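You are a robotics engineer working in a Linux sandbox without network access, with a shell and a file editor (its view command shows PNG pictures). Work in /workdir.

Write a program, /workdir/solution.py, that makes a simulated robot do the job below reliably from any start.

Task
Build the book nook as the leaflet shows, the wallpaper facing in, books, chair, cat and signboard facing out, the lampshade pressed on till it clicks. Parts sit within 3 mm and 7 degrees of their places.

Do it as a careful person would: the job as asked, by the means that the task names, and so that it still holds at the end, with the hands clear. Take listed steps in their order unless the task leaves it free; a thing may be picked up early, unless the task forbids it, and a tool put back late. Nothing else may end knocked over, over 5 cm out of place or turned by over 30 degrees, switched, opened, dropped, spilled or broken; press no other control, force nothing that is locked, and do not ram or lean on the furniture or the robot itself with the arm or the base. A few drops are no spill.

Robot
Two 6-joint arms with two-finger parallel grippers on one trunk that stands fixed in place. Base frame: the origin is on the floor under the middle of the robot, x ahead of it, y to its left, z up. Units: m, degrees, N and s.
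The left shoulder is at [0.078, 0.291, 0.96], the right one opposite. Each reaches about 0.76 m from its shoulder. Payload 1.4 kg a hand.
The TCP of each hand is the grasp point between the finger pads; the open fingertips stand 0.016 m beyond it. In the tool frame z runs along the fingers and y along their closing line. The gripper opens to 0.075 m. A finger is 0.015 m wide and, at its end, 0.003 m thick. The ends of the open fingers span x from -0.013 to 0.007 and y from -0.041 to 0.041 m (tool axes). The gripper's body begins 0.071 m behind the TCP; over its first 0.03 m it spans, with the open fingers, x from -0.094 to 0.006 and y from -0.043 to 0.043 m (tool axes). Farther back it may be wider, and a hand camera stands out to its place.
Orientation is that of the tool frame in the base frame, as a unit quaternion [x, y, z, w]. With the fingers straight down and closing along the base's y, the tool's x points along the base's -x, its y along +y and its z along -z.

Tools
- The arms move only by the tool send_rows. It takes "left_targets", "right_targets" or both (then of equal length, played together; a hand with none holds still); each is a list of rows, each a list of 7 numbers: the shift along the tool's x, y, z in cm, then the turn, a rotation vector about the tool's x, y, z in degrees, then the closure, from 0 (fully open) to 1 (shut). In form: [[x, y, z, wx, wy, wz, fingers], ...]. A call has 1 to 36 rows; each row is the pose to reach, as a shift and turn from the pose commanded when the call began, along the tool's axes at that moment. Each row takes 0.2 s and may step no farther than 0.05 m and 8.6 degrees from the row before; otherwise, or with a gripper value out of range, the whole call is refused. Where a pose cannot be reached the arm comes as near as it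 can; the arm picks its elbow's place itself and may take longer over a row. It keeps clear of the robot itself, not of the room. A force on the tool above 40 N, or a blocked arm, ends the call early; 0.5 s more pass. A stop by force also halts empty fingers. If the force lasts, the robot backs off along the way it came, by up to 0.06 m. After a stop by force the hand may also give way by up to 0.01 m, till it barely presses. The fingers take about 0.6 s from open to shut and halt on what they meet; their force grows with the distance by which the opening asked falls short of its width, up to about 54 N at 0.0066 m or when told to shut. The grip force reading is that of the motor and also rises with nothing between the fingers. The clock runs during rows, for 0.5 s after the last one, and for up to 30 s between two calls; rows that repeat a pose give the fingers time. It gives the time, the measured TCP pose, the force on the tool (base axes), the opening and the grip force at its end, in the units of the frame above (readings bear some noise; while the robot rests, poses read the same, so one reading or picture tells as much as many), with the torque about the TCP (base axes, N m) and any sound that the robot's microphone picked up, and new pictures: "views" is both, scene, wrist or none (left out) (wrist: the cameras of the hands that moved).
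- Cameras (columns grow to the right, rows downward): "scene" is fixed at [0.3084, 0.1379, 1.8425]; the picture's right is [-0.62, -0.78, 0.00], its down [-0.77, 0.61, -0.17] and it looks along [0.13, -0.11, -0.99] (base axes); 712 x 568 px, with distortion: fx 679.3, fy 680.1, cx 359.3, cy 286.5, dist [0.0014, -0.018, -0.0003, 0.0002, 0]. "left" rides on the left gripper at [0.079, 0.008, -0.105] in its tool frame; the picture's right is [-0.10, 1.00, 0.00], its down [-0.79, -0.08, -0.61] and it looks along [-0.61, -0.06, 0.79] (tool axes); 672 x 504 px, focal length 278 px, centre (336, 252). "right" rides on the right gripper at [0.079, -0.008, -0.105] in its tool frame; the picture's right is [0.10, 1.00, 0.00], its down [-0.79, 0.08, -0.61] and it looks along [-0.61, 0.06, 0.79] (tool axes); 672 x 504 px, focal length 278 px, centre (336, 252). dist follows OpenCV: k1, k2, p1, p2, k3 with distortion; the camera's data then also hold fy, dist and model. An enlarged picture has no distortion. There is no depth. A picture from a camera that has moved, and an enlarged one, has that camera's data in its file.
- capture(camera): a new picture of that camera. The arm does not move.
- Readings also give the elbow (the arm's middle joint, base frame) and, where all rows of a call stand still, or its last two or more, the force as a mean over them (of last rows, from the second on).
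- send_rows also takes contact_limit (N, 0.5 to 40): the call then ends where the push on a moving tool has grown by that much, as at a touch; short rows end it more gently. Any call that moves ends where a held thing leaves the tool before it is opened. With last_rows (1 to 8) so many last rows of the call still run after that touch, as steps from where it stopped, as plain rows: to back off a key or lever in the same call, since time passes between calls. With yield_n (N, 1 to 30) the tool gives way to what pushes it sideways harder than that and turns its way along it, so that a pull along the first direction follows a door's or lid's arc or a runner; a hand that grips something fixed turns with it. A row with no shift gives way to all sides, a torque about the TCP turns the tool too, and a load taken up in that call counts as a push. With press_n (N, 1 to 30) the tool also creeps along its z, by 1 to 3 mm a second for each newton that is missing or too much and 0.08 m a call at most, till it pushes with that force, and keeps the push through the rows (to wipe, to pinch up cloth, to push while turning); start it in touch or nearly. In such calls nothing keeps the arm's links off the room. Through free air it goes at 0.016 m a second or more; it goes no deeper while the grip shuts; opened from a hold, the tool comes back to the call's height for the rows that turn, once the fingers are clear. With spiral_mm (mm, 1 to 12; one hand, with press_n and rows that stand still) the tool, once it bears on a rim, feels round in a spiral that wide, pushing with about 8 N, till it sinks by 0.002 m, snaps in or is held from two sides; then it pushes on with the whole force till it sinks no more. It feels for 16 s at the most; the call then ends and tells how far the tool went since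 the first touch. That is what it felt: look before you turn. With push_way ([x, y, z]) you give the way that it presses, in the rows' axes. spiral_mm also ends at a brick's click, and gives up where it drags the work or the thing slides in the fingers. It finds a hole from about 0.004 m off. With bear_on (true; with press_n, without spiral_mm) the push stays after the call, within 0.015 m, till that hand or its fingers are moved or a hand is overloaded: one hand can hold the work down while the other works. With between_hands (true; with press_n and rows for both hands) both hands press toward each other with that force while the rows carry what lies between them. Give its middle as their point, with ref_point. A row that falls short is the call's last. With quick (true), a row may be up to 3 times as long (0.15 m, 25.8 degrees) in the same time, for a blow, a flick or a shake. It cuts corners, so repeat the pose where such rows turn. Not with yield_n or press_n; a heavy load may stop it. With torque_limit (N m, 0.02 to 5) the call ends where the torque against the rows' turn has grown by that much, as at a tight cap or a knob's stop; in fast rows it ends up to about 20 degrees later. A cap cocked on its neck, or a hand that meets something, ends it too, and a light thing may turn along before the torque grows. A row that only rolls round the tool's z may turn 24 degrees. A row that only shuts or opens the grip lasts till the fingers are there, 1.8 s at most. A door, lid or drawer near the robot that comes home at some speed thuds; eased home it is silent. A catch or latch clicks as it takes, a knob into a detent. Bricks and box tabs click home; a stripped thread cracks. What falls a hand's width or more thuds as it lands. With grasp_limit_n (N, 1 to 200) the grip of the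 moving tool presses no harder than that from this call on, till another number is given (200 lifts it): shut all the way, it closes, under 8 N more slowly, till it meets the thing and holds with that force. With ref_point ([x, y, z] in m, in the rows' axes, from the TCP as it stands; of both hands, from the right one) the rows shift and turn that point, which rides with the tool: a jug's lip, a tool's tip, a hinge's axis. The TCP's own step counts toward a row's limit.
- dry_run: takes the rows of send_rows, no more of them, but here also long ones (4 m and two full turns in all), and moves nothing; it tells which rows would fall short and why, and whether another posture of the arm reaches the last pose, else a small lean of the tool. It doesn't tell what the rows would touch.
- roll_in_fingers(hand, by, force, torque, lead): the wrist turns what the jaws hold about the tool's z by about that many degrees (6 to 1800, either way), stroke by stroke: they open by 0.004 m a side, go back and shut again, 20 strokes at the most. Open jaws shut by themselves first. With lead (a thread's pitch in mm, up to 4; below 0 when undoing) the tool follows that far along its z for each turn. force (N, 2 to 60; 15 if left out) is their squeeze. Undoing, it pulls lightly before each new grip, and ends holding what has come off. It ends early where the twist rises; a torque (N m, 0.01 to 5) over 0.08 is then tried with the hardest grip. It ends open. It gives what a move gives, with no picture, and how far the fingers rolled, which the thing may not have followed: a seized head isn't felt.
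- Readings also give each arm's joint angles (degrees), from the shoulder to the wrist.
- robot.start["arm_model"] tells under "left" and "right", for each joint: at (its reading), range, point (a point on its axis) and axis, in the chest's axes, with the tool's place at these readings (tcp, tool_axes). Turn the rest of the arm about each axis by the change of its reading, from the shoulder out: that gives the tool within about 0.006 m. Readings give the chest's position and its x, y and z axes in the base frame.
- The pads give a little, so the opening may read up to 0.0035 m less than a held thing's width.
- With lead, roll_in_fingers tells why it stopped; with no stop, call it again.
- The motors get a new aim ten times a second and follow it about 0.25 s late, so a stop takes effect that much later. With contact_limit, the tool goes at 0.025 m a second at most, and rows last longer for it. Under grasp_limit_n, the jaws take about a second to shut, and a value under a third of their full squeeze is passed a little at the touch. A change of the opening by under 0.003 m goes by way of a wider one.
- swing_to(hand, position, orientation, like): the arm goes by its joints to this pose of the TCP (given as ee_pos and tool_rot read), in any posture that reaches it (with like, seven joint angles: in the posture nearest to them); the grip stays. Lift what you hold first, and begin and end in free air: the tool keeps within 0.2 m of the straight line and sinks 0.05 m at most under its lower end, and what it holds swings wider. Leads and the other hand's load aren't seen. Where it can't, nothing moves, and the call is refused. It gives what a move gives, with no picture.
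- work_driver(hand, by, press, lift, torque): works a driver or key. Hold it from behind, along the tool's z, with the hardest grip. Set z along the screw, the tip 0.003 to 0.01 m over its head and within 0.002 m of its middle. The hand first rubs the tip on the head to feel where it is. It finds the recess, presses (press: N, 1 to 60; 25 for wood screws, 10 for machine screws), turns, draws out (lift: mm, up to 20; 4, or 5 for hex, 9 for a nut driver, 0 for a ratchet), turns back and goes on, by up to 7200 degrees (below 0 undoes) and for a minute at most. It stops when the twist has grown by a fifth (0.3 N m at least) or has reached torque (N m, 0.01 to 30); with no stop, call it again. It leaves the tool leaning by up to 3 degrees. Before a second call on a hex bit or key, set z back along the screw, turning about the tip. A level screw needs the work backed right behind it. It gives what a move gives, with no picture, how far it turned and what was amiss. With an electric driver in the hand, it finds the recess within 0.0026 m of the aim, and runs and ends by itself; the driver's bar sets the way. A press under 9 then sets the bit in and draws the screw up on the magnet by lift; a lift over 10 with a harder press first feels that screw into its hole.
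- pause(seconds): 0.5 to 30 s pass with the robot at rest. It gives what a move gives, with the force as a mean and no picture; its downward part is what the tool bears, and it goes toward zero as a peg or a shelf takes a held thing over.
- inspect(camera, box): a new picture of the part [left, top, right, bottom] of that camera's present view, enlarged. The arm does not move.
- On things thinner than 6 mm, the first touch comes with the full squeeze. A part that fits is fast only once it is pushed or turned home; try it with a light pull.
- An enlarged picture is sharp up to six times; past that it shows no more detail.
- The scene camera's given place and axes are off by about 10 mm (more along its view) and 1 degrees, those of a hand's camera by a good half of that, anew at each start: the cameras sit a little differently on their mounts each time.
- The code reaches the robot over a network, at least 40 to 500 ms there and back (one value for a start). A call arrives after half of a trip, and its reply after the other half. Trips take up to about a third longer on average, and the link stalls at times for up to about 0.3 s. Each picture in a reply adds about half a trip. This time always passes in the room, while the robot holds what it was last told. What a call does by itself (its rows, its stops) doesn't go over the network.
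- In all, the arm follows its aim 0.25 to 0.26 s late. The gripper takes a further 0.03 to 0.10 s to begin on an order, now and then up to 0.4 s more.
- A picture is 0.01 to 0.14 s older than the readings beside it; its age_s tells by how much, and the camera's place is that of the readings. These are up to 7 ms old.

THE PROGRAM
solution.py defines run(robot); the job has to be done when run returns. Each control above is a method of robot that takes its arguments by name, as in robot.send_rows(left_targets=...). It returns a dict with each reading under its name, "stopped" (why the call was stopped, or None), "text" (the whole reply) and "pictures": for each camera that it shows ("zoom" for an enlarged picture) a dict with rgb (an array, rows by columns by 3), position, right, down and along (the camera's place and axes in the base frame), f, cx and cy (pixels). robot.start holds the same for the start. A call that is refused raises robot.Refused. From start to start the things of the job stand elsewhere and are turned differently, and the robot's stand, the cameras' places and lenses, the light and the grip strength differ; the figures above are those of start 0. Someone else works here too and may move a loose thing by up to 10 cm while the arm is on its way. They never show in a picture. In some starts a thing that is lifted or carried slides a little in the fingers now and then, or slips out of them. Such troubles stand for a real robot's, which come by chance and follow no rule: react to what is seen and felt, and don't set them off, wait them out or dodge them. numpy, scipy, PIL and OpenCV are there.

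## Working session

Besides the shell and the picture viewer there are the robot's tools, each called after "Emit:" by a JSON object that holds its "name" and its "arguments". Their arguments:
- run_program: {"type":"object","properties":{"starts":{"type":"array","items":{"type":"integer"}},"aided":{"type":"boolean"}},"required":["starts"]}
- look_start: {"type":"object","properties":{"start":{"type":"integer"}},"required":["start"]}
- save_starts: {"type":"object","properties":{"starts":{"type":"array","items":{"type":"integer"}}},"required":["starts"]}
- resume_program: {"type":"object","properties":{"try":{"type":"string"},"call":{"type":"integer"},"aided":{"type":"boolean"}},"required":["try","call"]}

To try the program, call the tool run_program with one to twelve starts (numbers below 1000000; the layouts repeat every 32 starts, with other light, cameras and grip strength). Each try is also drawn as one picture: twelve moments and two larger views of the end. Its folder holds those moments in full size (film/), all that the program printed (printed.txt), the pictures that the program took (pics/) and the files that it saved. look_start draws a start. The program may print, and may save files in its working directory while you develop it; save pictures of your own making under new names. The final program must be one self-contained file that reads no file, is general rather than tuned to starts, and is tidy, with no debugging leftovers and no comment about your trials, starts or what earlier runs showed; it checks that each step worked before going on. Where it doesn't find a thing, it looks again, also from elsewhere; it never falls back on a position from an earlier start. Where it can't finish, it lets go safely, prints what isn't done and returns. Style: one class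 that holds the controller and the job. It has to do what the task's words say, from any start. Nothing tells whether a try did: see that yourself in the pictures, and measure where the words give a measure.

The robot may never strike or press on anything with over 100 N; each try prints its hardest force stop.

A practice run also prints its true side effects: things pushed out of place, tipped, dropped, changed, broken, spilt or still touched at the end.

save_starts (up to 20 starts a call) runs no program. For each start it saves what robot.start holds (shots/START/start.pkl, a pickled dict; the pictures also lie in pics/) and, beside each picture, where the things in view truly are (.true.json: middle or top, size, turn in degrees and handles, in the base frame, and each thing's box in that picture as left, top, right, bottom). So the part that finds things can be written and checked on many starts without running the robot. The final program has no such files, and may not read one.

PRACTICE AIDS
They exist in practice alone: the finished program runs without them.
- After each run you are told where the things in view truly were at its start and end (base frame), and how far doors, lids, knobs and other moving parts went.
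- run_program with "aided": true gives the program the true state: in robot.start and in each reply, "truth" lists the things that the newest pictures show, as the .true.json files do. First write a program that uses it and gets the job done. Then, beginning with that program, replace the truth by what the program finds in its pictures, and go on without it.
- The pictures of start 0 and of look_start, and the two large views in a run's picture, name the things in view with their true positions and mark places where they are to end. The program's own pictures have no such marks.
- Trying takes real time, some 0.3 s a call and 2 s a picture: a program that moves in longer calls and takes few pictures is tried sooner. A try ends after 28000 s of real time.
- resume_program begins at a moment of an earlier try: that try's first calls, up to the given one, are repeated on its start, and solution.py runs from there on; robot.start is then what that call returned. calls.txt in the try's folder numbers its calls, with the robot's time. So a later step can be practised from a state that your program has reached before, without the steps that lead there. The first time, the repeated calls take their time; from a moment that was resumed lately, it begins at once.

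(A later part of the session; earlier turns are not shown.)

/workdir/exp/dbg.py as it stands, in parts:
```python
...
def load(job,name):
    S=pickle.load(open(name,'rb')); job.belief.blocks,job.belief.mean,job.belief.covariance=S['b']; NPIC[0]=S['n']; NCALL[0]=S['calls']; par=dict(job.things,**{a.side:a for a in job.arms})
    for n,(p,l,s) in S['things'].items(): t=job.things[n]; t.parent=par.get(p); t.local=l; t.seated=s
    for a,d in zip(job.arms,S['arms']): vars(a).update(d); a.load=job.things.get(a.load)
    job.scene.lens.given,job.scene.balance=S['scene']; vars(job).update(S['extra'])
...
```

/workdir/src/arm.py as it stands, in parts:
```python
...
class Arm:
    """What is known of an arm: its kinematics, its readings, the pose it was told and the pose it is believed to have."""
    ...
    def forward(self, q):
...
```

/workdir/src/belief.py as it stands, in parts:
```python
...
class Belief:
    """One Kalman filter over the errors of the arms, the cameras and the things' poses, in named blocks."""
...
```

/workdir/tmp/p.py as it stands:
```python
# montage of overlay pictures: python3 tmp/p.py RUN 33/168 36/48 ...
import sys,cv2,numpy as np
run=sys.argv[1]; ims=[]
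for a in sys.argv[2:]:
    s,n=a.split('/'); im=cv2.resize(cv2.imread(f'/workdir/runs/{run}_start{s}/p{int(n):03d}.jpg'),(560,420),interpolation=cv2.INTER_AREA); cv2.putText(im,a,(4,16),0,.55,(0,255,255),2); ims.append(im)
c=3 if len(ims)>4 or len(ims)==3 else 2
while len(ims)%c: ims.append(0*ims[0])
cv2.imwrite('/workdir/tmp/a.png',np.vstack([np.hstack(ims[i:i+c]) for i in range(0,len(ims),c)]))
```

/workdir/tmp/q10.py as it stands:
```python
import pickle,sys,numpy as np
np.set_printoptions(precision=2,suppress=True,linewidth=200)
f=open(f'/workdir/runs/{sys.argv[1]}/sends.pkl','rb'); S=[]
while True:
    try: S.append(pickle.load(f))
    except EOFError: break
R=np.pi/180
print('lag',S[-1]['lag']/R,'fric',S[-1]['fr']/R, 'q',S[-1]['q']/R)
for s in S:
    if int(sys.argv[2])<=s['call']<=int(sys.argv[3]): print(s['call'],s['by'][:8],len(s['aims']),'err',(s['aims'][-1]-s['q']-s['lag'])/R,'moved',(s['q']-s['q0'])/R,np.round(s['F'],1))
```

Emit:
{"name": "run_program", "arguments": {"starts": [65,66,69,74]}}

```text
start 65: the program ran to its end; ended at 1190 s after 650 calls; force stops 0; side effects: none; picture: runs/031_start65/film.png
truly, at the start (base frame, m): model floor middle [0.587, -0.024, 0.75], turned -175.0 degrees; model bookshelf middle [0.547, -0.266, 0.757], turned 98.0 degrees; model bookshelf middle [0.644, -0.391, 0.757], turned -79.0 degrees; model bookshelf middle [0.425, -0.265, 0.757], turned 107.0 degrees; model armchair middle [0.542, -0.163, 0.761], turned 114.0 degrees; model pot plant middle [0.559, -0.369, 0.752], turned 11.0 degrees; model lamp stand middle [0.443, -0.183, 0.773], turned -131.0 degrees; model footstool middle [0.391, -0.207, 0.747], turned -74.0 degrees; model table leg middle [0.427, -0.412, 0.754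], turned -176.0 degrees; model table disc middle [0.42, -0.359, 0.747], turned -32.0 degrees; model teapot middle [0.49, -0.347, 0.748], turned -160.0 degrees; model window wall middle [0.659, 0.217, 0.809], turned -92.0 degrees; model picture wall middle [0.617, 0.218, 0.813], turned -92.0 degrees; model clock wall middle [0.575, 0.22, 0.813], turned -92.0 degrees; model signboard middle [0.452, 0.286, 0.762], turned -80.0 degrees; model railing middle [0.471, 0.182, 0.762], turned -80.0 degrees
truly, at the end (base frame, m): model floor middle [0.438, -0.028, 0.75], turned -86.0 degrees; model bookshelf middle [0.478, 0.013, 0.772], turned -86.0 degrees; model bookshelf middle [0.479, 0.014, 0.802], turned -86.0 degrees; model bookshelf middle [0.479, 0.013, 0.832], turned -86.0 degrees; model armchair middle [0.454, -0.046, 0.776], turned -86.0 degrees; model pot plant middle [0.48, 0.013, 0.857], turned 46.0 degrees; model lamp stand middle [0.484, -0.081, 0.788], turned -127.0 degrees; model footstool middle [0.412, -0.05, 0.762], turned -115.0 degrees; model table leg middle [0.428, 0.0, 0.769], turned -6.0 degrees; model table disc middle [0.428, 0.0, 0.786], turned 141.0 degrees; model teapot middle [0.429, 0.0, 0.796], turned -85.0 degrees; model window wall middle [0.498, -0.024, 0.81], turned -86.0 degrees; model picture wall middle [0.432, 0.047, 0.814], turned 4.0 degrees; model clock wall middle [0.443, -0.103, 0.815], turned -176.0 degrees; model signboard middle [0.392, -0.032, 0.892], turned -85.0 degrees; model railing middle [0.381, -0.07, 0.763], turned -85.0 degrees
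The book nook is built.
seated 19

start 66: the program ran to its end; ended at 1200 s after 702 calls; force stops 0; side effects: none; picture: runs/031_start66/film.png
truly, at the start (base frame, m): model floor middle [0.553, 0.094, 0.75], turned -90.0 degrees; model bookshelf middle [0.43, -0.129, 0.757], turned 89.0 degrees; model bookshelf middle [0.708, -0.309, 0.757], turned -84.0 degrees; model bookshelf middle [0.462, -0.246, 0.757], turned 7.0 degrees; model armchair middle [0.408, -0.308, 0.761], turned 158.0 degrees; model pot plant middle [0.385, -0.176, 0.752], turned -89.0 degrees; model lamp stand middle [0.373, -0.134, 0.773], turned 154.0 degrees; model footstool middle [0.445, -0.196, 0.747], turned 56.0 degrees; model table leg middle [0.566, -0.057, 0.754], turned 15.0 degrees; model table disc middle [0.68, -0.038, 0.747], turned -155.0 degrees; model teapot middle [0.57, -0.109, 0.748], turned 130.0 degrees; model window wall middle [0.661, 0.318, 0.809], turned -71.0 degrees; model picture wall middle [0.622, 0.305, 0.813], turned -71.0 degrees; model clock wall middle [0.582, 0.292, 0.813], turned -71.0 degrees; model signboard middle [0.49, 0.449, 0.762], turned -92.0 degrees; model railing middle [0.487, 0.343, 0.762], turned -92.0 degrees
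truly, at the end (base frame, m): model floor middle [0.44, 0.029, 0.75], turned -77.0 degrees; model bookshelf middle [0.473, 0.076, 0.772], turned -77.0 degrees; model bookshelf middle [0.473, 0.076, 0.802], turned -78.0 degrees; model bookshelf middle [0.473, 0.076, 0.832], turned -78.0 degrees; model armchair middle [0.409, -0.315, 0.761], turned -89.0 degrees; model pot plant middle [0.473, 0.076, 0.857], turned -95.0 degrees; model lamp stand middle [0.529, -0.005, 0.759], turned 91.0 degrees; model footstool middle [0.445, -0.196, 0.747], turned 56.0 degrees; model table leg middle [0.566, -0.057, 0.754], turned 15.0 degrees; model table disc middle [0.68, -0.038, 0.747], turned -155.0 degrees; model teapot middle [0.57, -0.109, 0.748], turned 130.0 degrees; model window wall middle [0.661, 0.318, 0.809], turned -71.0 degrees; model picture wall middle [0.622, 0.305, 0.813], turned -71.0 degrees; model clock wall middle [0.582, 0.292, 0.813], turned -71.0 degrees; model signboard middle [0.49, 0.449, 0.762], turned -92.0 degrees; model railing middle [0.487, 0.343, 0.762], turned -92.0 degrees
Trouble: the back beam is not where it was
Trouble: the floor is not where it was
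Trouble: the red shelf cannot be found
Trouble: the red shelf cannot be found
Trouble: the red shelf cannot be found
Trouble: the red shelf cannot be found
Trouble: the red shelf cannot be found
Trouble: the red shelf cannot be found
Trouble: the red shelf cannot be found
Trouble: the red shelf cannot be found
Not done: armchair, footstool, table leg, table disc, teapot, railing, cat, window wall, picture wall, clock wall, back beam, front beam, signboard.
seated 6

start 69: the program ran to its end; ended at 1807 s after 917 calls; force stops 0; side effects: none; picture: runs/031_start69/film.png
truly, at the start (base frame, m): model floor middle [0.51, 0.029, 0.75], turned -89.0 degrees; model bookshelf middle [0.355, -0.194, 0.757], turned 151.0 degrees; model bookshelf middle [0.534, -0.112, 0.757], turned -142.0 degrees; model bookshelf middle [0.58, -0.225, 0.757], turned -11.0 degrees; model armchair middle [0.553, -0.338, 0.761], turned 113.0 degrees; model pot plant middle [0.691, -0.386, 0.752], turned -141.0 degrees; model lamp stand middle [0.654, -0.274, 0.773], turned -98.0 degrees; model footstool middle [0.387, -0.329, 0.747], turned -47.0 degrees; model table leg middle [0.441, -0.179, 0.754], turned -138.0 degrees; model table disc middle [0.438, -0.25, 0.747], turned -177.0 degrees; model teapot middle [0.578, -0.271, 0.748], turned -162.0 degrees; model window wall middle [0.561, 0.259, 0.809], turned -73.0 degrees; model picture wall middle [0.521, 0.247, 0.813], turned -73.0 degrees; model clock wall middle [0.48, 0.235, 0.813], turned -73.0 degrees; model signboard middle [0.393, 0.363, 0.762], turned -97.0 degrees; model railing middle [0.38, 0.258, 0.762], turned -97.0 degrees
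truly, at the end (base frame, m): model floor middle [0.386, 0.045, 0.75], turned -90.0 degrees; model bookshelf middle [0.429, 0.083, 0.772], turned -90.0 degrees; model bookshelf middle [0.43, 0.083, 0.802], turned -90.0 degrees; model bookshelf middle [0.429, 0.083, 0.832], turned -90.0 degrees; model armchair middle [0.4, 0.025, 0.776], turned -90.0 degrees; model pot plant middle [0.429, 0.083, 0.857], turned -83.0 degrees; model lamp stand middle [0.428, -0.012, 0.788], turned -70.0 degrees; model footstool middle [0.358, 0.024, 0.762], turned 103.0 degrees; model table leg middle [0.378, 0.073, 0.769], turned 0.0 degrees; model table disc middle [0.378, 0.072, 0.786], turned -27.0 degrees; model teapot middle [0.378, 0.072, 0.796], turned -89.0 degrees; model window wall middle [0.446, 0.044, 0.81], turned -90.0 degrees; model picture wall middle [0.385, 0.12, 0.815], turned 0.0 degrees; model clock wall middle [0.385, -0.03, 0.814], turned 180.0 degrees; model signboard middle [0.34, 0.045, 0.892], turned -90.0 degrees; model railing middle [0.326, 0.007, 0.763], turned -90.0 degrees
Trouble: the red shelf is not where it was
Trouble: the table disc does not go into its seat
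Trouble: the front beam does not go into its seat
The book nook is built.
seated 19

start 74: the program ran to its end; ended at 1198 s after 815 calls; force stops 0; side effects: nook teapot is still touched; picture: runs/031_start74/film.png
truly, at the start (base frame, m): model floor middle [0.51, 0.015, 0.75], turned -90.0 degrees; model bookshelf middle [0.549, -0.331, 0.757], turned 90.0 degrees; model bookshelf middle [0.493, -0.169, 0.757], turned 78.0 degrees; model bookshelf middle [0.381, -0.227, 0.757], turned -120.0 degrees; model armchair middle [0.555, -0.194, 0.761], turned 67.0 degrees; model pot plant middle [0.631, 0.076, 0.752], turned 73.0 degrees; model lamp stand middle [0.485, -0.238, 0.773], turned -55.0 degrees; model footstool middle [0.356, -0.338, 0.747], turned 73.0 degrees; model table leg middle [0.349, -0.143, 0.754], turned -92.0 degrees; model table disc middle [0.493, -0.326, 0.747], turned -77.0 degrees; model teapot middle [0.44, -0.186, 0.748], turned -178.0 degrees; model window wall middle [0.605, 0.235, 0.809], turned -94.0 degrees; model picture wall middle [0.563, 0.238, 0.813], turned -94.0 degrees; model clock wall middle [0.521, 0.241, 0.813], turned -94.0 degrees; model signboard middle [0.418, 0.32, 0.762], turned -80.0 degrees; model railing middle [0.437, 0.216, 0.762], turned -80.0 degrees
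truly, at the end (base frame, m): model floor middle [0.382, 0.022, 0.75], turned -101.0 degrees; model bookshelf middle [0.432, 0.05, 0.772], turned -101.0 degrees; model bookshelf middle [0.432, 0.05, 0.802], turned -102.0 degrees; model bookshelf middle [0.433, 0.05, 0.832], turned -102.0 degrees; model armchair middle [0.391, -0.001, 0.776], turned -102.0 degrees; model pot plant middle [0.433, 0.051, 0.857], turned 33.0 degrees; model lamp stand middle [0.412, -0.042, 0.788], turned -52.0 degrees; model footstool middle [0.35, 0.007, 0.762], turned -119.0 degrees; model table leg middle [0.38, 0.051, 0.769], turned 61.0 degrees; model table disc middle [0.38, 0.05, 0.786], turned 62.0 degrees; model teapot middle [0.052, -0.534, 1.004], turned -50.0 degrees; model window wall middle [0.605, 0.235, 0.809], turned -94.0 degrees; model picture wall middle [0.563, 0.238, 0.813], turned -94.0 degrees; model clock wall middle [0.521, 0.241, 0.813], turned -94.0 degrees; model signboard middle [0.418, 0.32, 0.762], turned -80.0 degrees; model railing middle [0.437, 0.216, 0.762], turned -80.0 degrees
Trouble: the teapot does not go into its seat
Trouble: the teapot does not go into its seat
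Trouble: the teapot does not go into its seat
Trouble: the floor is not where it was
Trouble: the red shelf cannot be found
imensions (has 0, gufunc core with signature (n?,k),(k,m?)->(n?,m?) requires 1)

seated 10
```

```bash
cd /workdir; python3 tmp/sum.py 031 2>&1 | cut -c1-220 | head -80; grep -n "TROUBLE\|^ *> " runs/031_start66/log.txt | tail -42 | cut -c1-150 | head -30
```

```text
65 stow front | stow back | slide floor@93 | watch | red she:4 | green s:4 | blue sh:3 | pot pla:3 | lamp st:3 | lampsha:3 | stow armchair | armchai:4 | footsto:4 | table l:5 | watch | table d:10 | watch | watch | teapot
66 stow front | stow back | !back beam is not where it was c92 p48 | slide floor@96 | red she:3 | green s:4 | blue sh:4 | pot pla:5 | lamp st:3 | lampsha:3 | stow armchair | !floor is not where it was c274 p115 | !red sh
69 stow front | stow back | slide floor@97 | !red shelf is not where it was c121 p57 | red she:3 | watch | green s:11 | blue sh:3 | watch | pot pla:12 | lamp st:3 | lampsha:3 | stow armchair | armchai:4 | watch | footsto
74 stow front | stow back | slide floor@98 | red she:4 | stow green | green s:5 | blue sh:3 | pot pla:4 | lamp st:4 | lampsha:4 | stow armchair | armchai:5 | watch | watch | footsto:7 | table l:3 | table d:4 | watch | wa
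259:  > let_go t377 c183 cpu27
263:> take right pot plant lean 30 head 75 skew 0 [ 378.1 -178.7  740.     0.1] t381 c186 cpu27
268:> mount pot plant gap 15.7 in hand [ -6.2  -0.6 -23.6 -19.6  26.4 -71.7] t394 c194 cpu28
301:  > let_go t416 c207 cpu29
306:> take right lamp stand lean 15 head 30 skew 0 [ 366.1 -137.   740.     0. ] t420 c210 cpu30
310:> mount lamp stand gap 10.4 in hand [-12.3  -0.1 -51.2  -3.8  14.9 -30. ] t433 c218 cpu30
323:  > let_go t443 c225 cpu31
328:> take right lampshade lean 15 head 15 skew 0 [ 512.2 -124.2  740.     0.1] t447 c228 cpu31
332:> mount lampshade gap 24.5 in hand [  0.6  -0.2 -20.8  -1.9  14.5 -14.9] t460 c236 cpu31
349:  > let_go t473 c244 cpu32
354:> take right armchair lean 0 head 90 skew 0 [ 396.6 -312.3  739.8  156.6] t476 c247 cpu34
358:> set_down [ 400. -320.  740.  -90.] 5 t495 c255 cpu34
360:  > let_go t504 c259 cpu35
362:> take right armchair lean 50 head 90 skew 0 [ 398.  -321.1  739.9  -90.1] t508 c262 cpu35
367:> mount armchair gap 36.9 in hand [-10.7  -0.5 -21.9 -39.   38.6 -83.9] t521 c270 cpu35
376:!! TROUBLE the floor is not where it was t530 c274 p115
377:> review t533 c275 cpu36
395:  > explore ['blue shelf', 'green shelf', 'red shelf', 'pot plant', 'lamp stand'] t544 c285 cpu39
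470:!! TROUBLE the red shelf cannot be found t626 c338 p168
471:> review t634 c339 cpu58
480:  > explore ['blue shelf', 'green shelf', 'red shelf', 'pot plant', 'lamp stand'] t640 c345 cpu60
534:!! TROUBLE the red shelf cannot be found t706 c387 p207
535:> review t713 c388 cpu68
542:  > explore ['blue shelf', 'red shelf', 'pot plant', 'lamp stand'] t722 c394 cpu69
599:!! TROUBLE the red shelf cannot be found t791 c438 p247
600:> review t794 c439 cpu77
607:  > explore ['blue shelf', 'red shelf', 'pot plant', 'lamp stand'] t800 c444 cpu78
676:!! TROUBLE the red shelf cannot be found t867 c494 p293
677:> review t870 c495 cpu87
684:  > explore ['blue shelf', 'red shelf', 'pot plant', 'lamp stand'] t878 c500 cpu88
```

View /workdir/runs/031_start66/film.png

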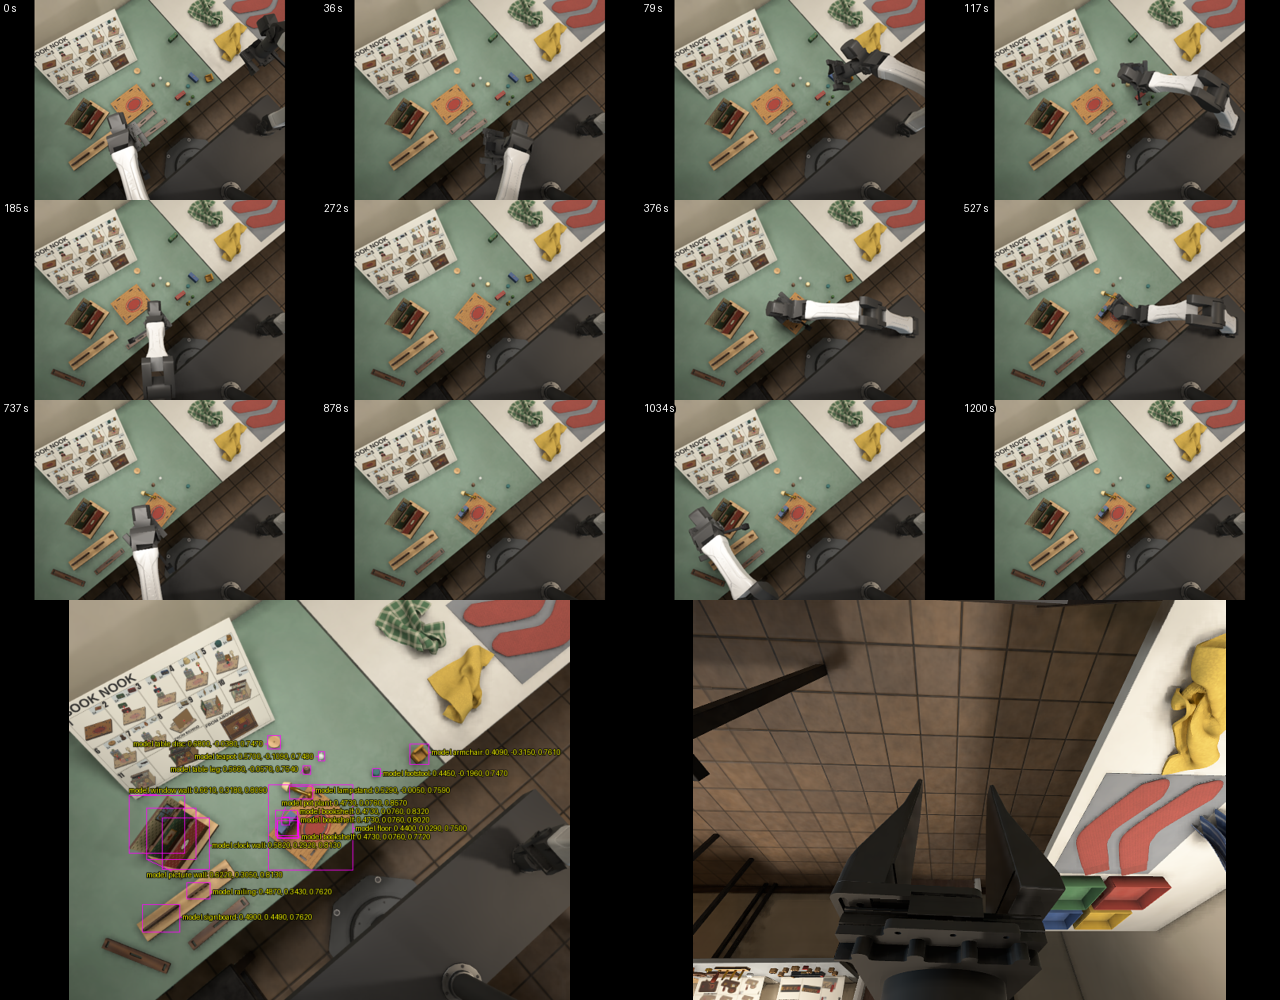

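```bash
cd /workdir; sed -n 360,396p runs/031_start66/log.txt | cut -c1-200; python3 tmp/p.py 031 66/112 66/113 66/114 66/115 66/116 66/117
```

```text
  > let_go t504 c259 cpu35
      fit p110 r armchair 0.97 n261 d [-0.3 -0.3 -1.1 -0.2 -0.   0.2] sd [2.3 2.5 0.9 0.2 0.2 2. ] 0.0s
> take right armchair lean 50 head 90 skew 0 [ 398.  -321.1  739.9  -90.1] t508 c262 cpu35
      fit p111 r armchair 0.80 n303 d [ 1.   5.8  2.6  0.5 -0.2 -0.1] sd [1.1 1.8 1.2 0.3 0.2 0.3] 0.0s
      fit p112 r armchair 0.61 n281 d [-0.1  5.4  3.   0.8 -0.3 -0. ] sd [0.6 1.6 1.1 0.3 0.1 0.3] 0.0s
      fit p113 r armchair 0.70 n275 d [ 0.5  1.5  0.7  0.2 -0.2 -0.1] sd [1.1 1.2 0.8 1.1 0.9 0.9] 0.1s
      fit p113 r armchair 0.70 n275 d [ 0.5  1.5  0.7  0.2 -0.2 -0.2] sd [2.7 2.8 2.6 6.1 6.1 3.1] 0.1s
> mount armchair gap 36.9 in hand [-10.7  -0.5 -21.9 -39.   38.6 -83.9] t521 c270 cpu35
      fit p114 r floor 0.63 n484 d [ 1.   1.8  1.6  0.1  0.2 -0.2] sd [1.3 1.2 1.3 0.2 0.2 0.2] 0.1s
      fit p114 r floor 0.63 n488 d [ 1.   1.8  1.6  0.1  0.2 -0.1] sd [4.2 4.2 1.3 0.2 0.2 2. ] 0.1s
      fit p114 r floor 0.63 n485 d [ 1.   1.9  1.6  0.1  0.2 -0.1] sd [20.  20.   1.3  0.2  0.2  6. ] 0.2s
      fit p114 r armchair 0.84 n192 d [-0.06  0.44 -0.09 -0.17  0.08  0.04] sd [0.2 0.5 0.2 0.3 0.3 0.3] 0.0s
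    look p114 armchair before [-1.1  1.3 20.6 -2.4  0.1 -0.3] after [-3.3  0.1 19.9 -2.7  0.1  0. ] 
      fit p115 r floor 0.60 n459 d [-1.8  0.2  1.4  0.1  0.2  0. ] sd [1.  1.  1.2 0.2 0.2 0.2] 0.1s
      fit p115 r floor 0.61 n465 d [-1.8  0.2  1.4  0.   0.2 -0. ] sd [4.1 4.1 1.2 0.2 0.2 2. ] 0.1s
      fit p115 r floor 0.60 n458 d [-1.8  0.2  1.4  0.1  0.2 -0. ] sd [20.  20.   1.2  0.2  0.2  6. ] 0.2s
!! TROUBLE the floor is not where it was t530 c274 p115
> review t533 c275 cpu36
      fit p117 s floor 0.91 n603 d [ 0.1  0.3 -1.3  0.  -0.   1.1] sd [5.4 5.4 0.6 0.1 0.1 3.7] 0.1s
      fit p117 s floor 0.34 n573 d [-0.2 -0.4 -1.3 -0.  -0.   1.1] sd [5.4 5.4 0.6 0.1 0.1 3.7] 0.1s
    recognise floor 1.51 [436.   24.1 755.  -78.1]
      fit p117 s floor 0.91 n602 d [ 0.2  0.1 -1.3  0.  -0.1 -0. ] sd [5.4 5.4 0.6 0.1 0.1 3.7] 0.1s
      fit p118 s lampshade 0.56 n74 d [-3.9 -2.4  0.   0.  -0.   0. ] sd [2.6 2.6 0.6 0.1 0.1 0.1] 0.0s
    recognise lampshade 1.08 [558.7   3.6 740.    0. ]
      fit p119 s lampshade 0.60 n74 d [-4.5 -1.4 -0.   0.  -0.   0. ] sd [2.6 2.6 0.6 0.1 0.1 0.1] 0.0s
    recognise lampshade 1.13 [558.7   3.6 740.    0. ]
      fit p119 s lampshade 0.61 n74 d [-0.05  0.01  0.    0.02 -0.01  0.  ] sd [2.6 2.6 0.6 0.1 0.1 0.1] 0.0s
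      fit p120 s lamp stand 0.10 n135 d [ 1.4 -2.8 -0.  -0.   0.  -0. ] sd [3.4 3.4 0.6 0.1 0.1 0.1] 0.0s
    recognise lamp stand 0.3 [536.  -11.8 740.    0. ]
      fit p121 s lamp stand 0.13 n129 d [ 3.3 -1.6  0.  -0.   0.   0. ] sd [3.4 3.4 0.6 0.1 0.1 0.1] 0.0s
    recognise lamp stand 0.342 [537.1 -10.8 740.    0. ]
      fit p122 s lamp stand 0.12 n131 d [ 4.4 -3.4 -0.  -0.  -0.  -0. ] sd [3.4 3.4 0.6 0.1 0.1 0.1] 0.0s
    recognise lamp stand 0.33 [539.1 -10.1 740.    0. ]
      fit p123 s lamp stand 0.11 n132 d [ 4.9 -3.8 -0.  -0.   0.   0. ] sd [3.4 3.4 0.6 0.1 0.1 0.1] 0.0s
    recognise lamp stand 0.3 [534.6 -12.4 740.   -0. ]
  > explore ['blue shelf', 'green shelf', 'red shelf', 'pot plant', 'lamp stand'] t544 c285 cpu39
      fit p126 l blue shelf 0.18 n369 d [0.5 3.6 0.4 0.  0.  1.2] sd [3.2 3.9 1.5 0.2 0.2 6.9] 0.1s[ WARN:0@0.030] global loadsave.cpp:275 findDecoder imread_('/workdir/runs/031_start66/p116.jpg'): can't open/read file: check file path/integrity
Traceback (most recent call last):
  File "/workdir/tmp/p.py", line 5, in <module>
    s,n=a.split('/'); im=cv2.resize(cv2.imread(f'/workdir/runs/{run}_start{s}/p{int(n):03d}.jpg'),(560,420),interpolation=cv2.INTER_AREA); cv2.putText(im,a,(4,16),0,.55,(0,255,255),2); ims.append(im)
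                         ~~~~~~~~~~^^^^^^^^^^^^^^^^^^^^^^^^^^^^^^^^^^^^^^^^^^^^^^^^^^^^^^^^^^^^^^^^^^^^^^^^^^^^^^^^^^^^^^^^^^^^^^^^^^^^^^
cv2.error: OpenCV(4.12.0) /io/opencv/modules/imgproc/src/resize.cpp:4208: error: (-215:Assertion failed) !ssize.empty() in function 'resize'
```

View /workdir/tmp/a.png

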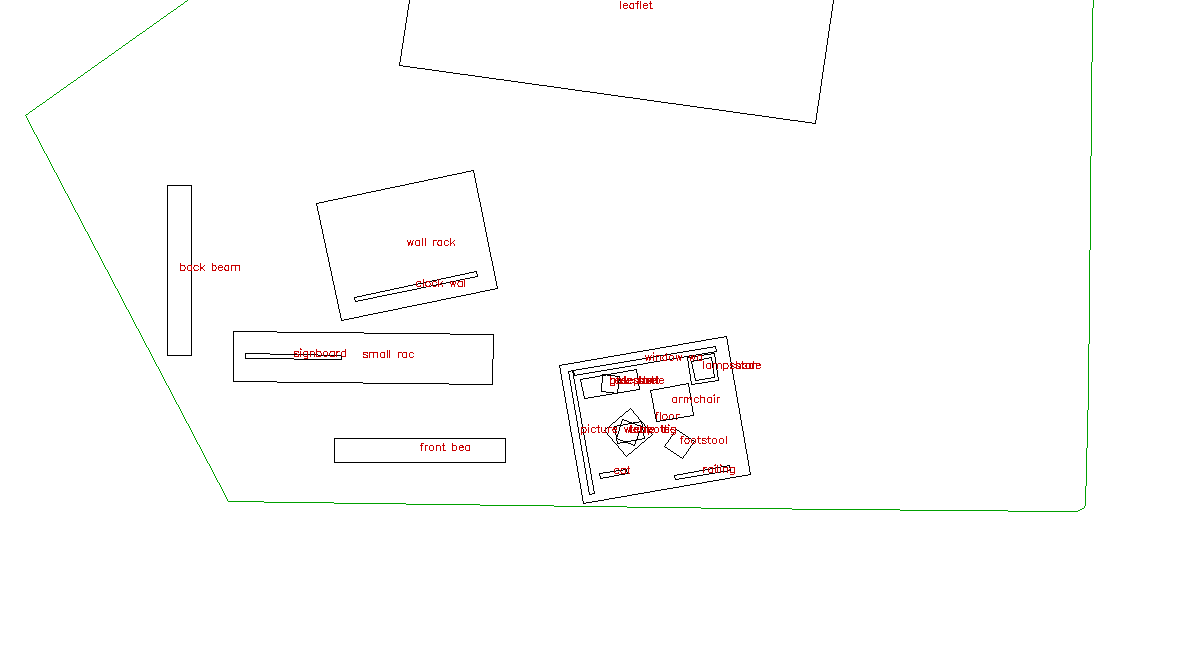

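```bash
cd /workdir; ls runs/031_start66/pics | head -3; ls runs/031_start66/pics | wc -l; sed -n 335,359p runs/031_start66/log.txt | cut -c1-200; python3 tmp/p.py 031 66/105 66/111 66/113 66/114 66/115 66/117
```

```text
000_left.json
000_left.png
000_right.json
914
      fit p102 r lamp stand 0.75 n140 d [ 0.13  0.21 -0.19  0.17 -0.01 -0.03] sd [0.6 0.6 0.4 2.5 0.3 0.5] 0.0s
      fit p102 r lampshade 0.90 n78 d [ 0.2  0.  -0.5 -0.1 -0.2 -0. ] sd [0.4 0.2 0.4 0.4 0.4 0.8] 0.0s
    look p102 lampshade before [-1.1  2.6 22.6 -2.9 -0.6 -0.1] after [-1.6  1.8 22.2 -2.9 -0.5 -0.2] 
      fit p103 r floor 0.89 n518 d [ 0.5  0.8  0.8  0.2 -0.  -0.1] sd [0.9 1.2 1.2 0.2 0.1 0.2] 0.1s
      fit p103 r lamp stand 0.73 n106 d [ 0.05 -0.   -0.17  0.02  0.01 -0.  ] sd [0.23 0.25 0.3  0.18 0.19 0.1 ] 0.0s
      fit p103 r lamp stand 0.74 n107 d [ 0.08  0.02 -0.23  0.03 -0.01 -0.04] sd [0.6 0.6 0.4 2.5 0.3 0.5] 0.0s
      fit p103 r lampshade 0.90 n78 d [ 0.2  0.1 -0.3 -0.1  0.6 -0. ] sd [0.4 0.2 0.4 0.4 0.4 0.8] 0.0s
    look p103 lampshade before [-0.7  0.5 10.  -1.  -0.4  0.1] after [-1.2 -0.4  9.4 -1.6 -0.4  0.2] 
      call 241 None ['heard: snap']
      fit p104 r floor 0.87 n487 d [ 0.2   0.08 -0.04  0.07 -0.07  0.11] sd [1.3 1.4 1.3 0.2 0.2 0.3] 0.1s
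      fit p104 r lamp stand 0.64 n122 d [ 0.18  0.24  0.13 -0.14 -0.05  0.04] sd [0.23 0.25 0.3  0.17 0.19 0.11] 0.0s
      fit p104 r lamp stand 0.65 n122 d [ 0.27  0.24  0.01 -0.36  0.05 -0.02] sd [0.5 0.6 0.4 2.5 0.3 0.5] 0.0s
      fit p104 r lampshade 0.89 n78 d [ 0.21  0.09 -0.24  0.01  0.39 -0.03] sd [0.4 0.2 0.3 0.4 0.4 0.7] 0.0s
    look p104 lampshade before [-0.2  1.2 -1.2  0.2 -0.2  0.1] after [-0.4  0.8 -1.  -0.2 -0.  -0.1] 
  > let_go t473 c244 cpu32
      fit p105 r floor 0.80 n580 d [-0.4  0.4  0.6  0.1  0.   0. ] sd [1.  1.2 1.1 0.2 0.1 0.2] 0.1s
      fit p105 r lampshade 0.16 n89 d [ 1.5 -0.4  0.4 -0.5  0.5  0. ] sd [0.5 0.5 0.3 0.5 0.5 0.1] 0.0s
      fit p105 r lampshade 0.21 n88 d [ 0.8 -1.1  0.8 -9.7 -4.6  0. ] sd [3.  3.  3.  5.  5.  0.1] 0.0s
    APPROVE p105 lampshade True [ 0.   -0.01  0.   -0.   -0.   -0.  ]
> take right armchair lean 0 head 90 skew 0 [ 396.6 -312.3  739.8  156.6] t476 c247 cpu34
      fit p106 r armchair 0.98 n258 d [-0.3  3.  -2.   0.2 -0.2 -0.2] sd [1.7 1.4 0.9 0.2 0.2 0.3] 0.0s
      fit p107 r armchair 0.97 n276 d [-0.1 -0.9 -0.9  0.   0.   0.2] sd [1.4 0.8 0.9 0.2 0.2 0.2] 0.0s
      fit p108 r armchair 0.91 n245 d [ 0.4  0.1  0.1  0.9 -0.1 -0.7] sd [1.2 0.9 0.8 1.1 0.9 0.9] 0.0s
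> set_down [ 400. -320.  740.  -90.] 5 t495 c255 cpu34
      fit p109 r armchair 0.92 n246 d [ 0.03 -0.22  0.27  0.1   0.    0.04] sd [0.19 0.32 0.45 0.38 0.34 0.28] 0.0s
```

View /workdir/tmp/a.png

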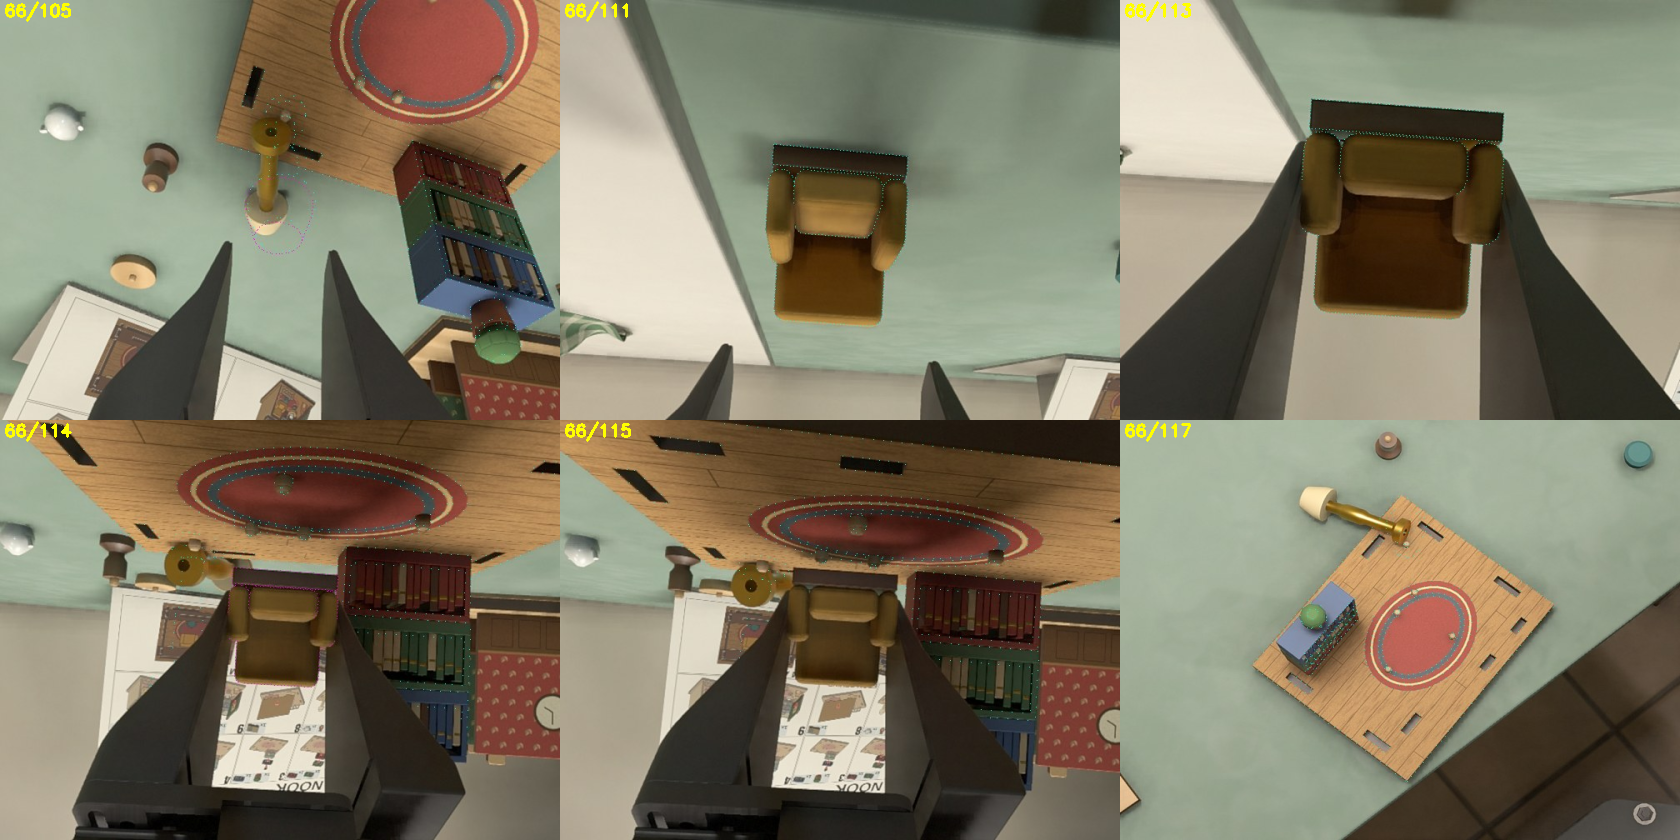

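```bash
cd /workdir; cat tmp/q2.py; python3 tmp/q10.py 031_start66 236 248; sed -n 236,247p runs/031_start66/calls.txt | cut -c1-250; python3 tmp/p.py 031 66/101 66/103 66/104
```

```text
import pickle,sys,numpy as np
np.set_printoptions(precision=1,suppress=True,linewidth=200)
f=open(f'/workdir/runs/{sys.argv[1]}/sends.pkl','rb')
while 1:
    try: d=pickle.load(f)
    except EOFError: break
    if int(sys.argv[2])<=d['call']<=int(sys.argv[3]): print(d['call'],d['by'],len(d['aims']),'q',np.degrees(d['q']),'aim-q',np.degrees(d['aims'][-1]-d['q']),'F',d['F'])
lag [ 0.02 -0.07 -0.06 -0.2  -0.02  0.06] fric [0.11 0.78 0.21 0.36 0.54 0.27] q [-91.47  -0.45  95.44  79.13   2.31  -0.94]
237 follow 12 err [ 0.25  0.31  1.23 -0.89  0.01 -0.02] moved [ 11.9    8.88 -34.99  28.92  -0.65   0.25] [2.1 2.1 1.7]
239 go 5 err [ 0.16 -0.52 -0.41  0.33  0.52 -0.24] moved [ 0.17 -4.32 11.09 -8.57  0.6  -0.41] [8.3 6.2 1.1]
241 press 7 err [-0.16 -0.01  0.68  0.98 -0.2   0.09] moved [-0.   -1.99  6.69 -6.39  0.27  0.02] [ 0.6 -0.5  1.5]
242 relax 2 err [ 0.01 -0.    0.26 -0.29 -0.12 -0.09] moved [-0.01  0.   -0.26  0.29  0.12  0.09] [-6.5 -5.3 -1.7]
244 relax 2 err [ 0.   -0.07  0.83 -0.52 -0.09  0.06] moved [-0.    0.07 -0.83  0.52  0.09 -0.06] [-6.7 -4.7 -1.2]
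245 let_go 1 err [-0.01  0.01  0.67 -0.17 -0.08 -0.02] moved [ 0.01 -0.08  0.17 -0.35 -0.01  0.09] [3.6 2.5 1. ]
246 go 6 err [ 0.14 -0.55 -1.34  0.92  0.09  0.2 ] moved [-0.14 -0.89 -4.19  5.31 -0.14 -0.2 ] [-1.5 -1.8 -2.6]
248 follow 29 err [ 0.08  0.38  1.01 -0.71 -0.36  0.45] moved [-42.62 -30.55  66.14 -19.86  -1.96  98.11] [-3.8  1.   0.6]
236 460.3 s inspect
237 463.8 s send_rows
238 464.1 s inspect
239 466.3 s send_rows
240 466.6 s inspect
241 469.4 s send_rows
242 470.7 s send_rows
243 471.0 s inspect
244 472.6 s send_rows
245 474.2 s send_rows
246 476.4 s send_rows
247 476.8 s inspect
```

View /workdir/tmp/a.png

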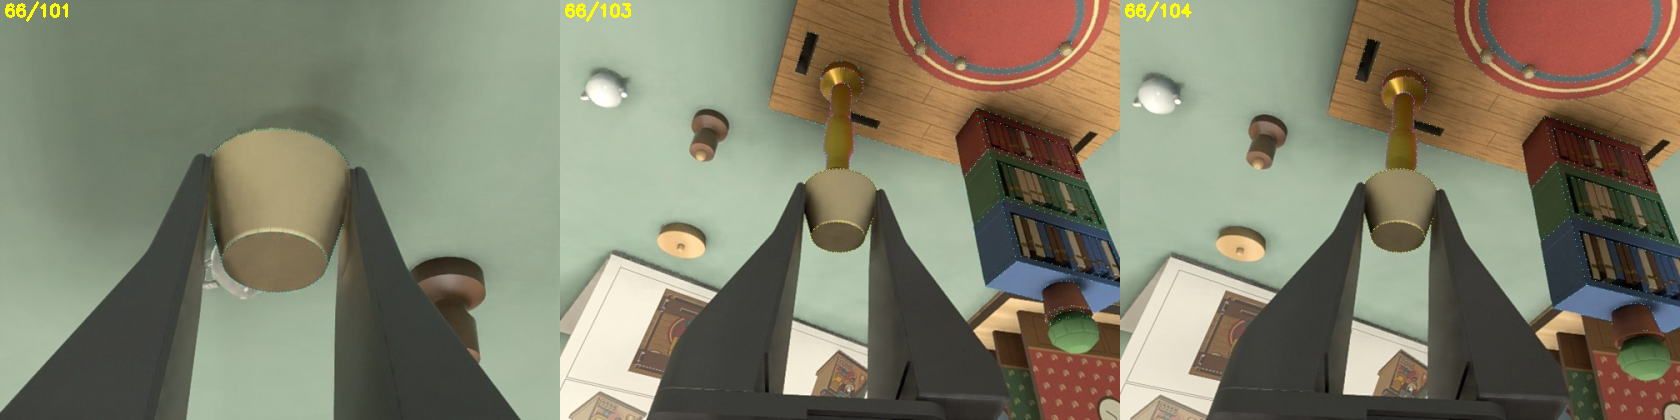

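```bash
cd /workdir; python3 tmp/q2.py 031_start66 237 246; cat tmp/new.py; cat > tmp/q11.py <<'E'
exec(open('/workdir/tmp/new.py').read())
import sys
start=pickle.load(open('/workdir/shots/0/start.pkl','rb'))
arms={s:Arm(start,s,Belief()) for s in('left','right')}
def sends(run):
    f=open(f'/workdir/runs/{run}/sends.pkl','rb'); S=[]
    while 1:
        try: S.append(pickle.load(f))
        except EOFError: return S
if __name__=='__main__':
  np.set_printoptions(precision=1,suppress=True,linewidth=200)
  for s in sends(sys.argv[1]):
    if int(sys.argv[2])<=s['call']<=int(sys.argv[3]):
        a=arms[s['side']]; P=lambda q:a.forward(q)[:3,3]*1e3
        print(s['call'],s['by'],'pos',P(s['q']),'moved',P(s['q'])-P(s['q0']),'aim-pos',P(s['aims'][-1])-P(s['q']),'gap %.1f'%(s['gap']*1e3),s['F'])
E
python3 tmp/q11.py 031_start66 237 246
```

```text
237 follow 12 q [35.  60.9 38.6 65.5  3.   4.7] aim-q [ 0.2  0.4  0.8 -0.8 -0.1 -0. ] F [2.1, 2.1, 1.7]
239 go 5 q [35.2 56.5 49.8 57.   3.5  4.4] aim-q [ 0.1 -0.6 -0.6  0.4  0.5 -0.3] F [8.3, 6.2, 1.1]
241 press 7 q [35.3 54.5 56.4 50.7  3.7  4.5] aim-q [-0.2 -0.   0.4  1.1 -0.3  0.1] F [0.6, -0.5, 1.5]
242 relax 2 q [35.2 54.5 56.1 51.   3.8  4.5] aim-q [-0.  -0.  -0.1 -0.1 -0.2 -0.1] F [-6.5, -5.3, -1.7]
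244 relax 2 q [35.2 54.6 55.3 51.6  3.8  4.5] aim-q [-0.  -0.1  0.5 -0.4 -0.2  0. ] F [-6.7, -4.7, -1.2]
245 let_go 1 q [35.2 54.5 55.4 51.2  3.8  4.6] aim-q [-0.1 -0.   0.4 -0.  -0.1 -0. ] F [3.6, 2.5, 1.0]
246 go 6 q [35.1 53.6 51.2 56.5  3.7  4.4] aim-q [ 0.1 -0.6 -1.7  1.1  0.   0.2] F [-1.5, -1.8, -2.6]
import sys,pickle,time,glob,json,os
for f in ['geom','vision','kit','belief','arm','room','eyes','job']: exec(compile(open(f'/workdir/src/{f}.py').read(),f'/workdir/src/{f}.py','exec'))
sys.path.insert(0,'/workdir/tmp'); from mont import mont
np.set_printoptions(precision=2,suppress=True,linewidth=170)
class Fake:
    def __init__(s,n): s.start=pickle.load(open(f'/workdir/shots/{n}/start.pkl','rb'))
class Scene:
    """offline robot with scene zooms from tiles"""
    def __init__(s,n,run='012'):
        s.D=D=pickle.load(open(f'/workdir/runs/{run}_start{n}/D.pkl','rb')); s.start=D['start']; s.truth=D['start']['truth']; s.calls=0
        W=D['whole']; h,w=W['rgb'].shape[:2]; s.big=np.zeros((4*h,4*w,3),np.uint8); base=View(W)
        for b,p,_ in D['tiles']:
            v=View(p); xs,ys=np.meshgrid(np.arange(4*b[0],4*b[2]),np.arange(4*b[1],4*b[3]))
            px=v.project(base.eye+base.rays(np.stack([(xs+.5)/4-.5,(ys+.5)/4-.5],-1))).astype(np.float32)
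            s.big[ys,xs]=cv2.remap(p['rgb'],px[...,0],px[...,1],cv2.INTER_LINEAR,borderMode=cv2.BORDER_REPLICATE)
    def inspect(s,camera,box):
        s.calls+=1; W=dict(s.D['whole']); h,w=W['rgb'].shape[:2]; k=w/(box[2]-box[0])
        if k>1.01:
            M=np.array([[4/k,0,4*box[0]+2/k-.5],[0,4/k,4*box[1]+2/k-.5]]); src=s.big if k>3 else cv2.GaussianBlur(s.big,(0,0),1.6/k)
            W.update(rgb=cv2.warpAffine(src,M,(w,h),flags=cv2.INTER_CUBIC|cv2.WARP_INVERSE_MAP,borderMode=cv2.BORDER_REPLICATE),f=W['f']*k,cx=(W['cx']-box[0])*k,cy=(W['cy']-box[1])*k)
        return {'pictures':{'zoom':W}}
237 follow pos [490.2  -4.6 863.6] moved [-26.5 108.1  77.2] aim-pos [-1.4  1.4 -6.9] gap 24.5 [2.1, 2.1, 1.7]
239 go pos [488.1  -5.8 851.7] moved [ -1.6  -1.7 -11.9] aim-pos [2.  0.9 8.1] gap 24.5 [8.3, 6.2, 1.1]
241 press pos [488.4  -6.3 839.9] moved [  0.6  -0.5 -12.1] aim-pos [-4.8 -4.7 -2.3] gap 24.5 [0.6, -0.5, 1.5]
242 relax pos [488.6  -6.6 841. ] moved [ 0.2 -0.3  1.1] aim-pos [0.6 0.6 0.4] gap 24.5 [-6.5, -5.3, -1.7]
244 relax pos [490.   -5.8 844.6] moved [1.5 0.6 3.2] aim-pos [-0.7 -0.3 -1.7] gap 24.5 [-6.7, -4.7, -1.2]
245 let_go pos [490.6  -5.1 844.7] moved [0.6 0.7 0.1] aim-pos [-1.3 -1.  -1.8] gap 34.4 [3.6, 2.5, 1.0]
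246 go pos [489.6  -7.1 870.2] moved [-1.  -2.  25.5] aim-pos [ 2.1  2.6 12.5] gap 34.4 [-1.5, -1.8, -2.6]
```

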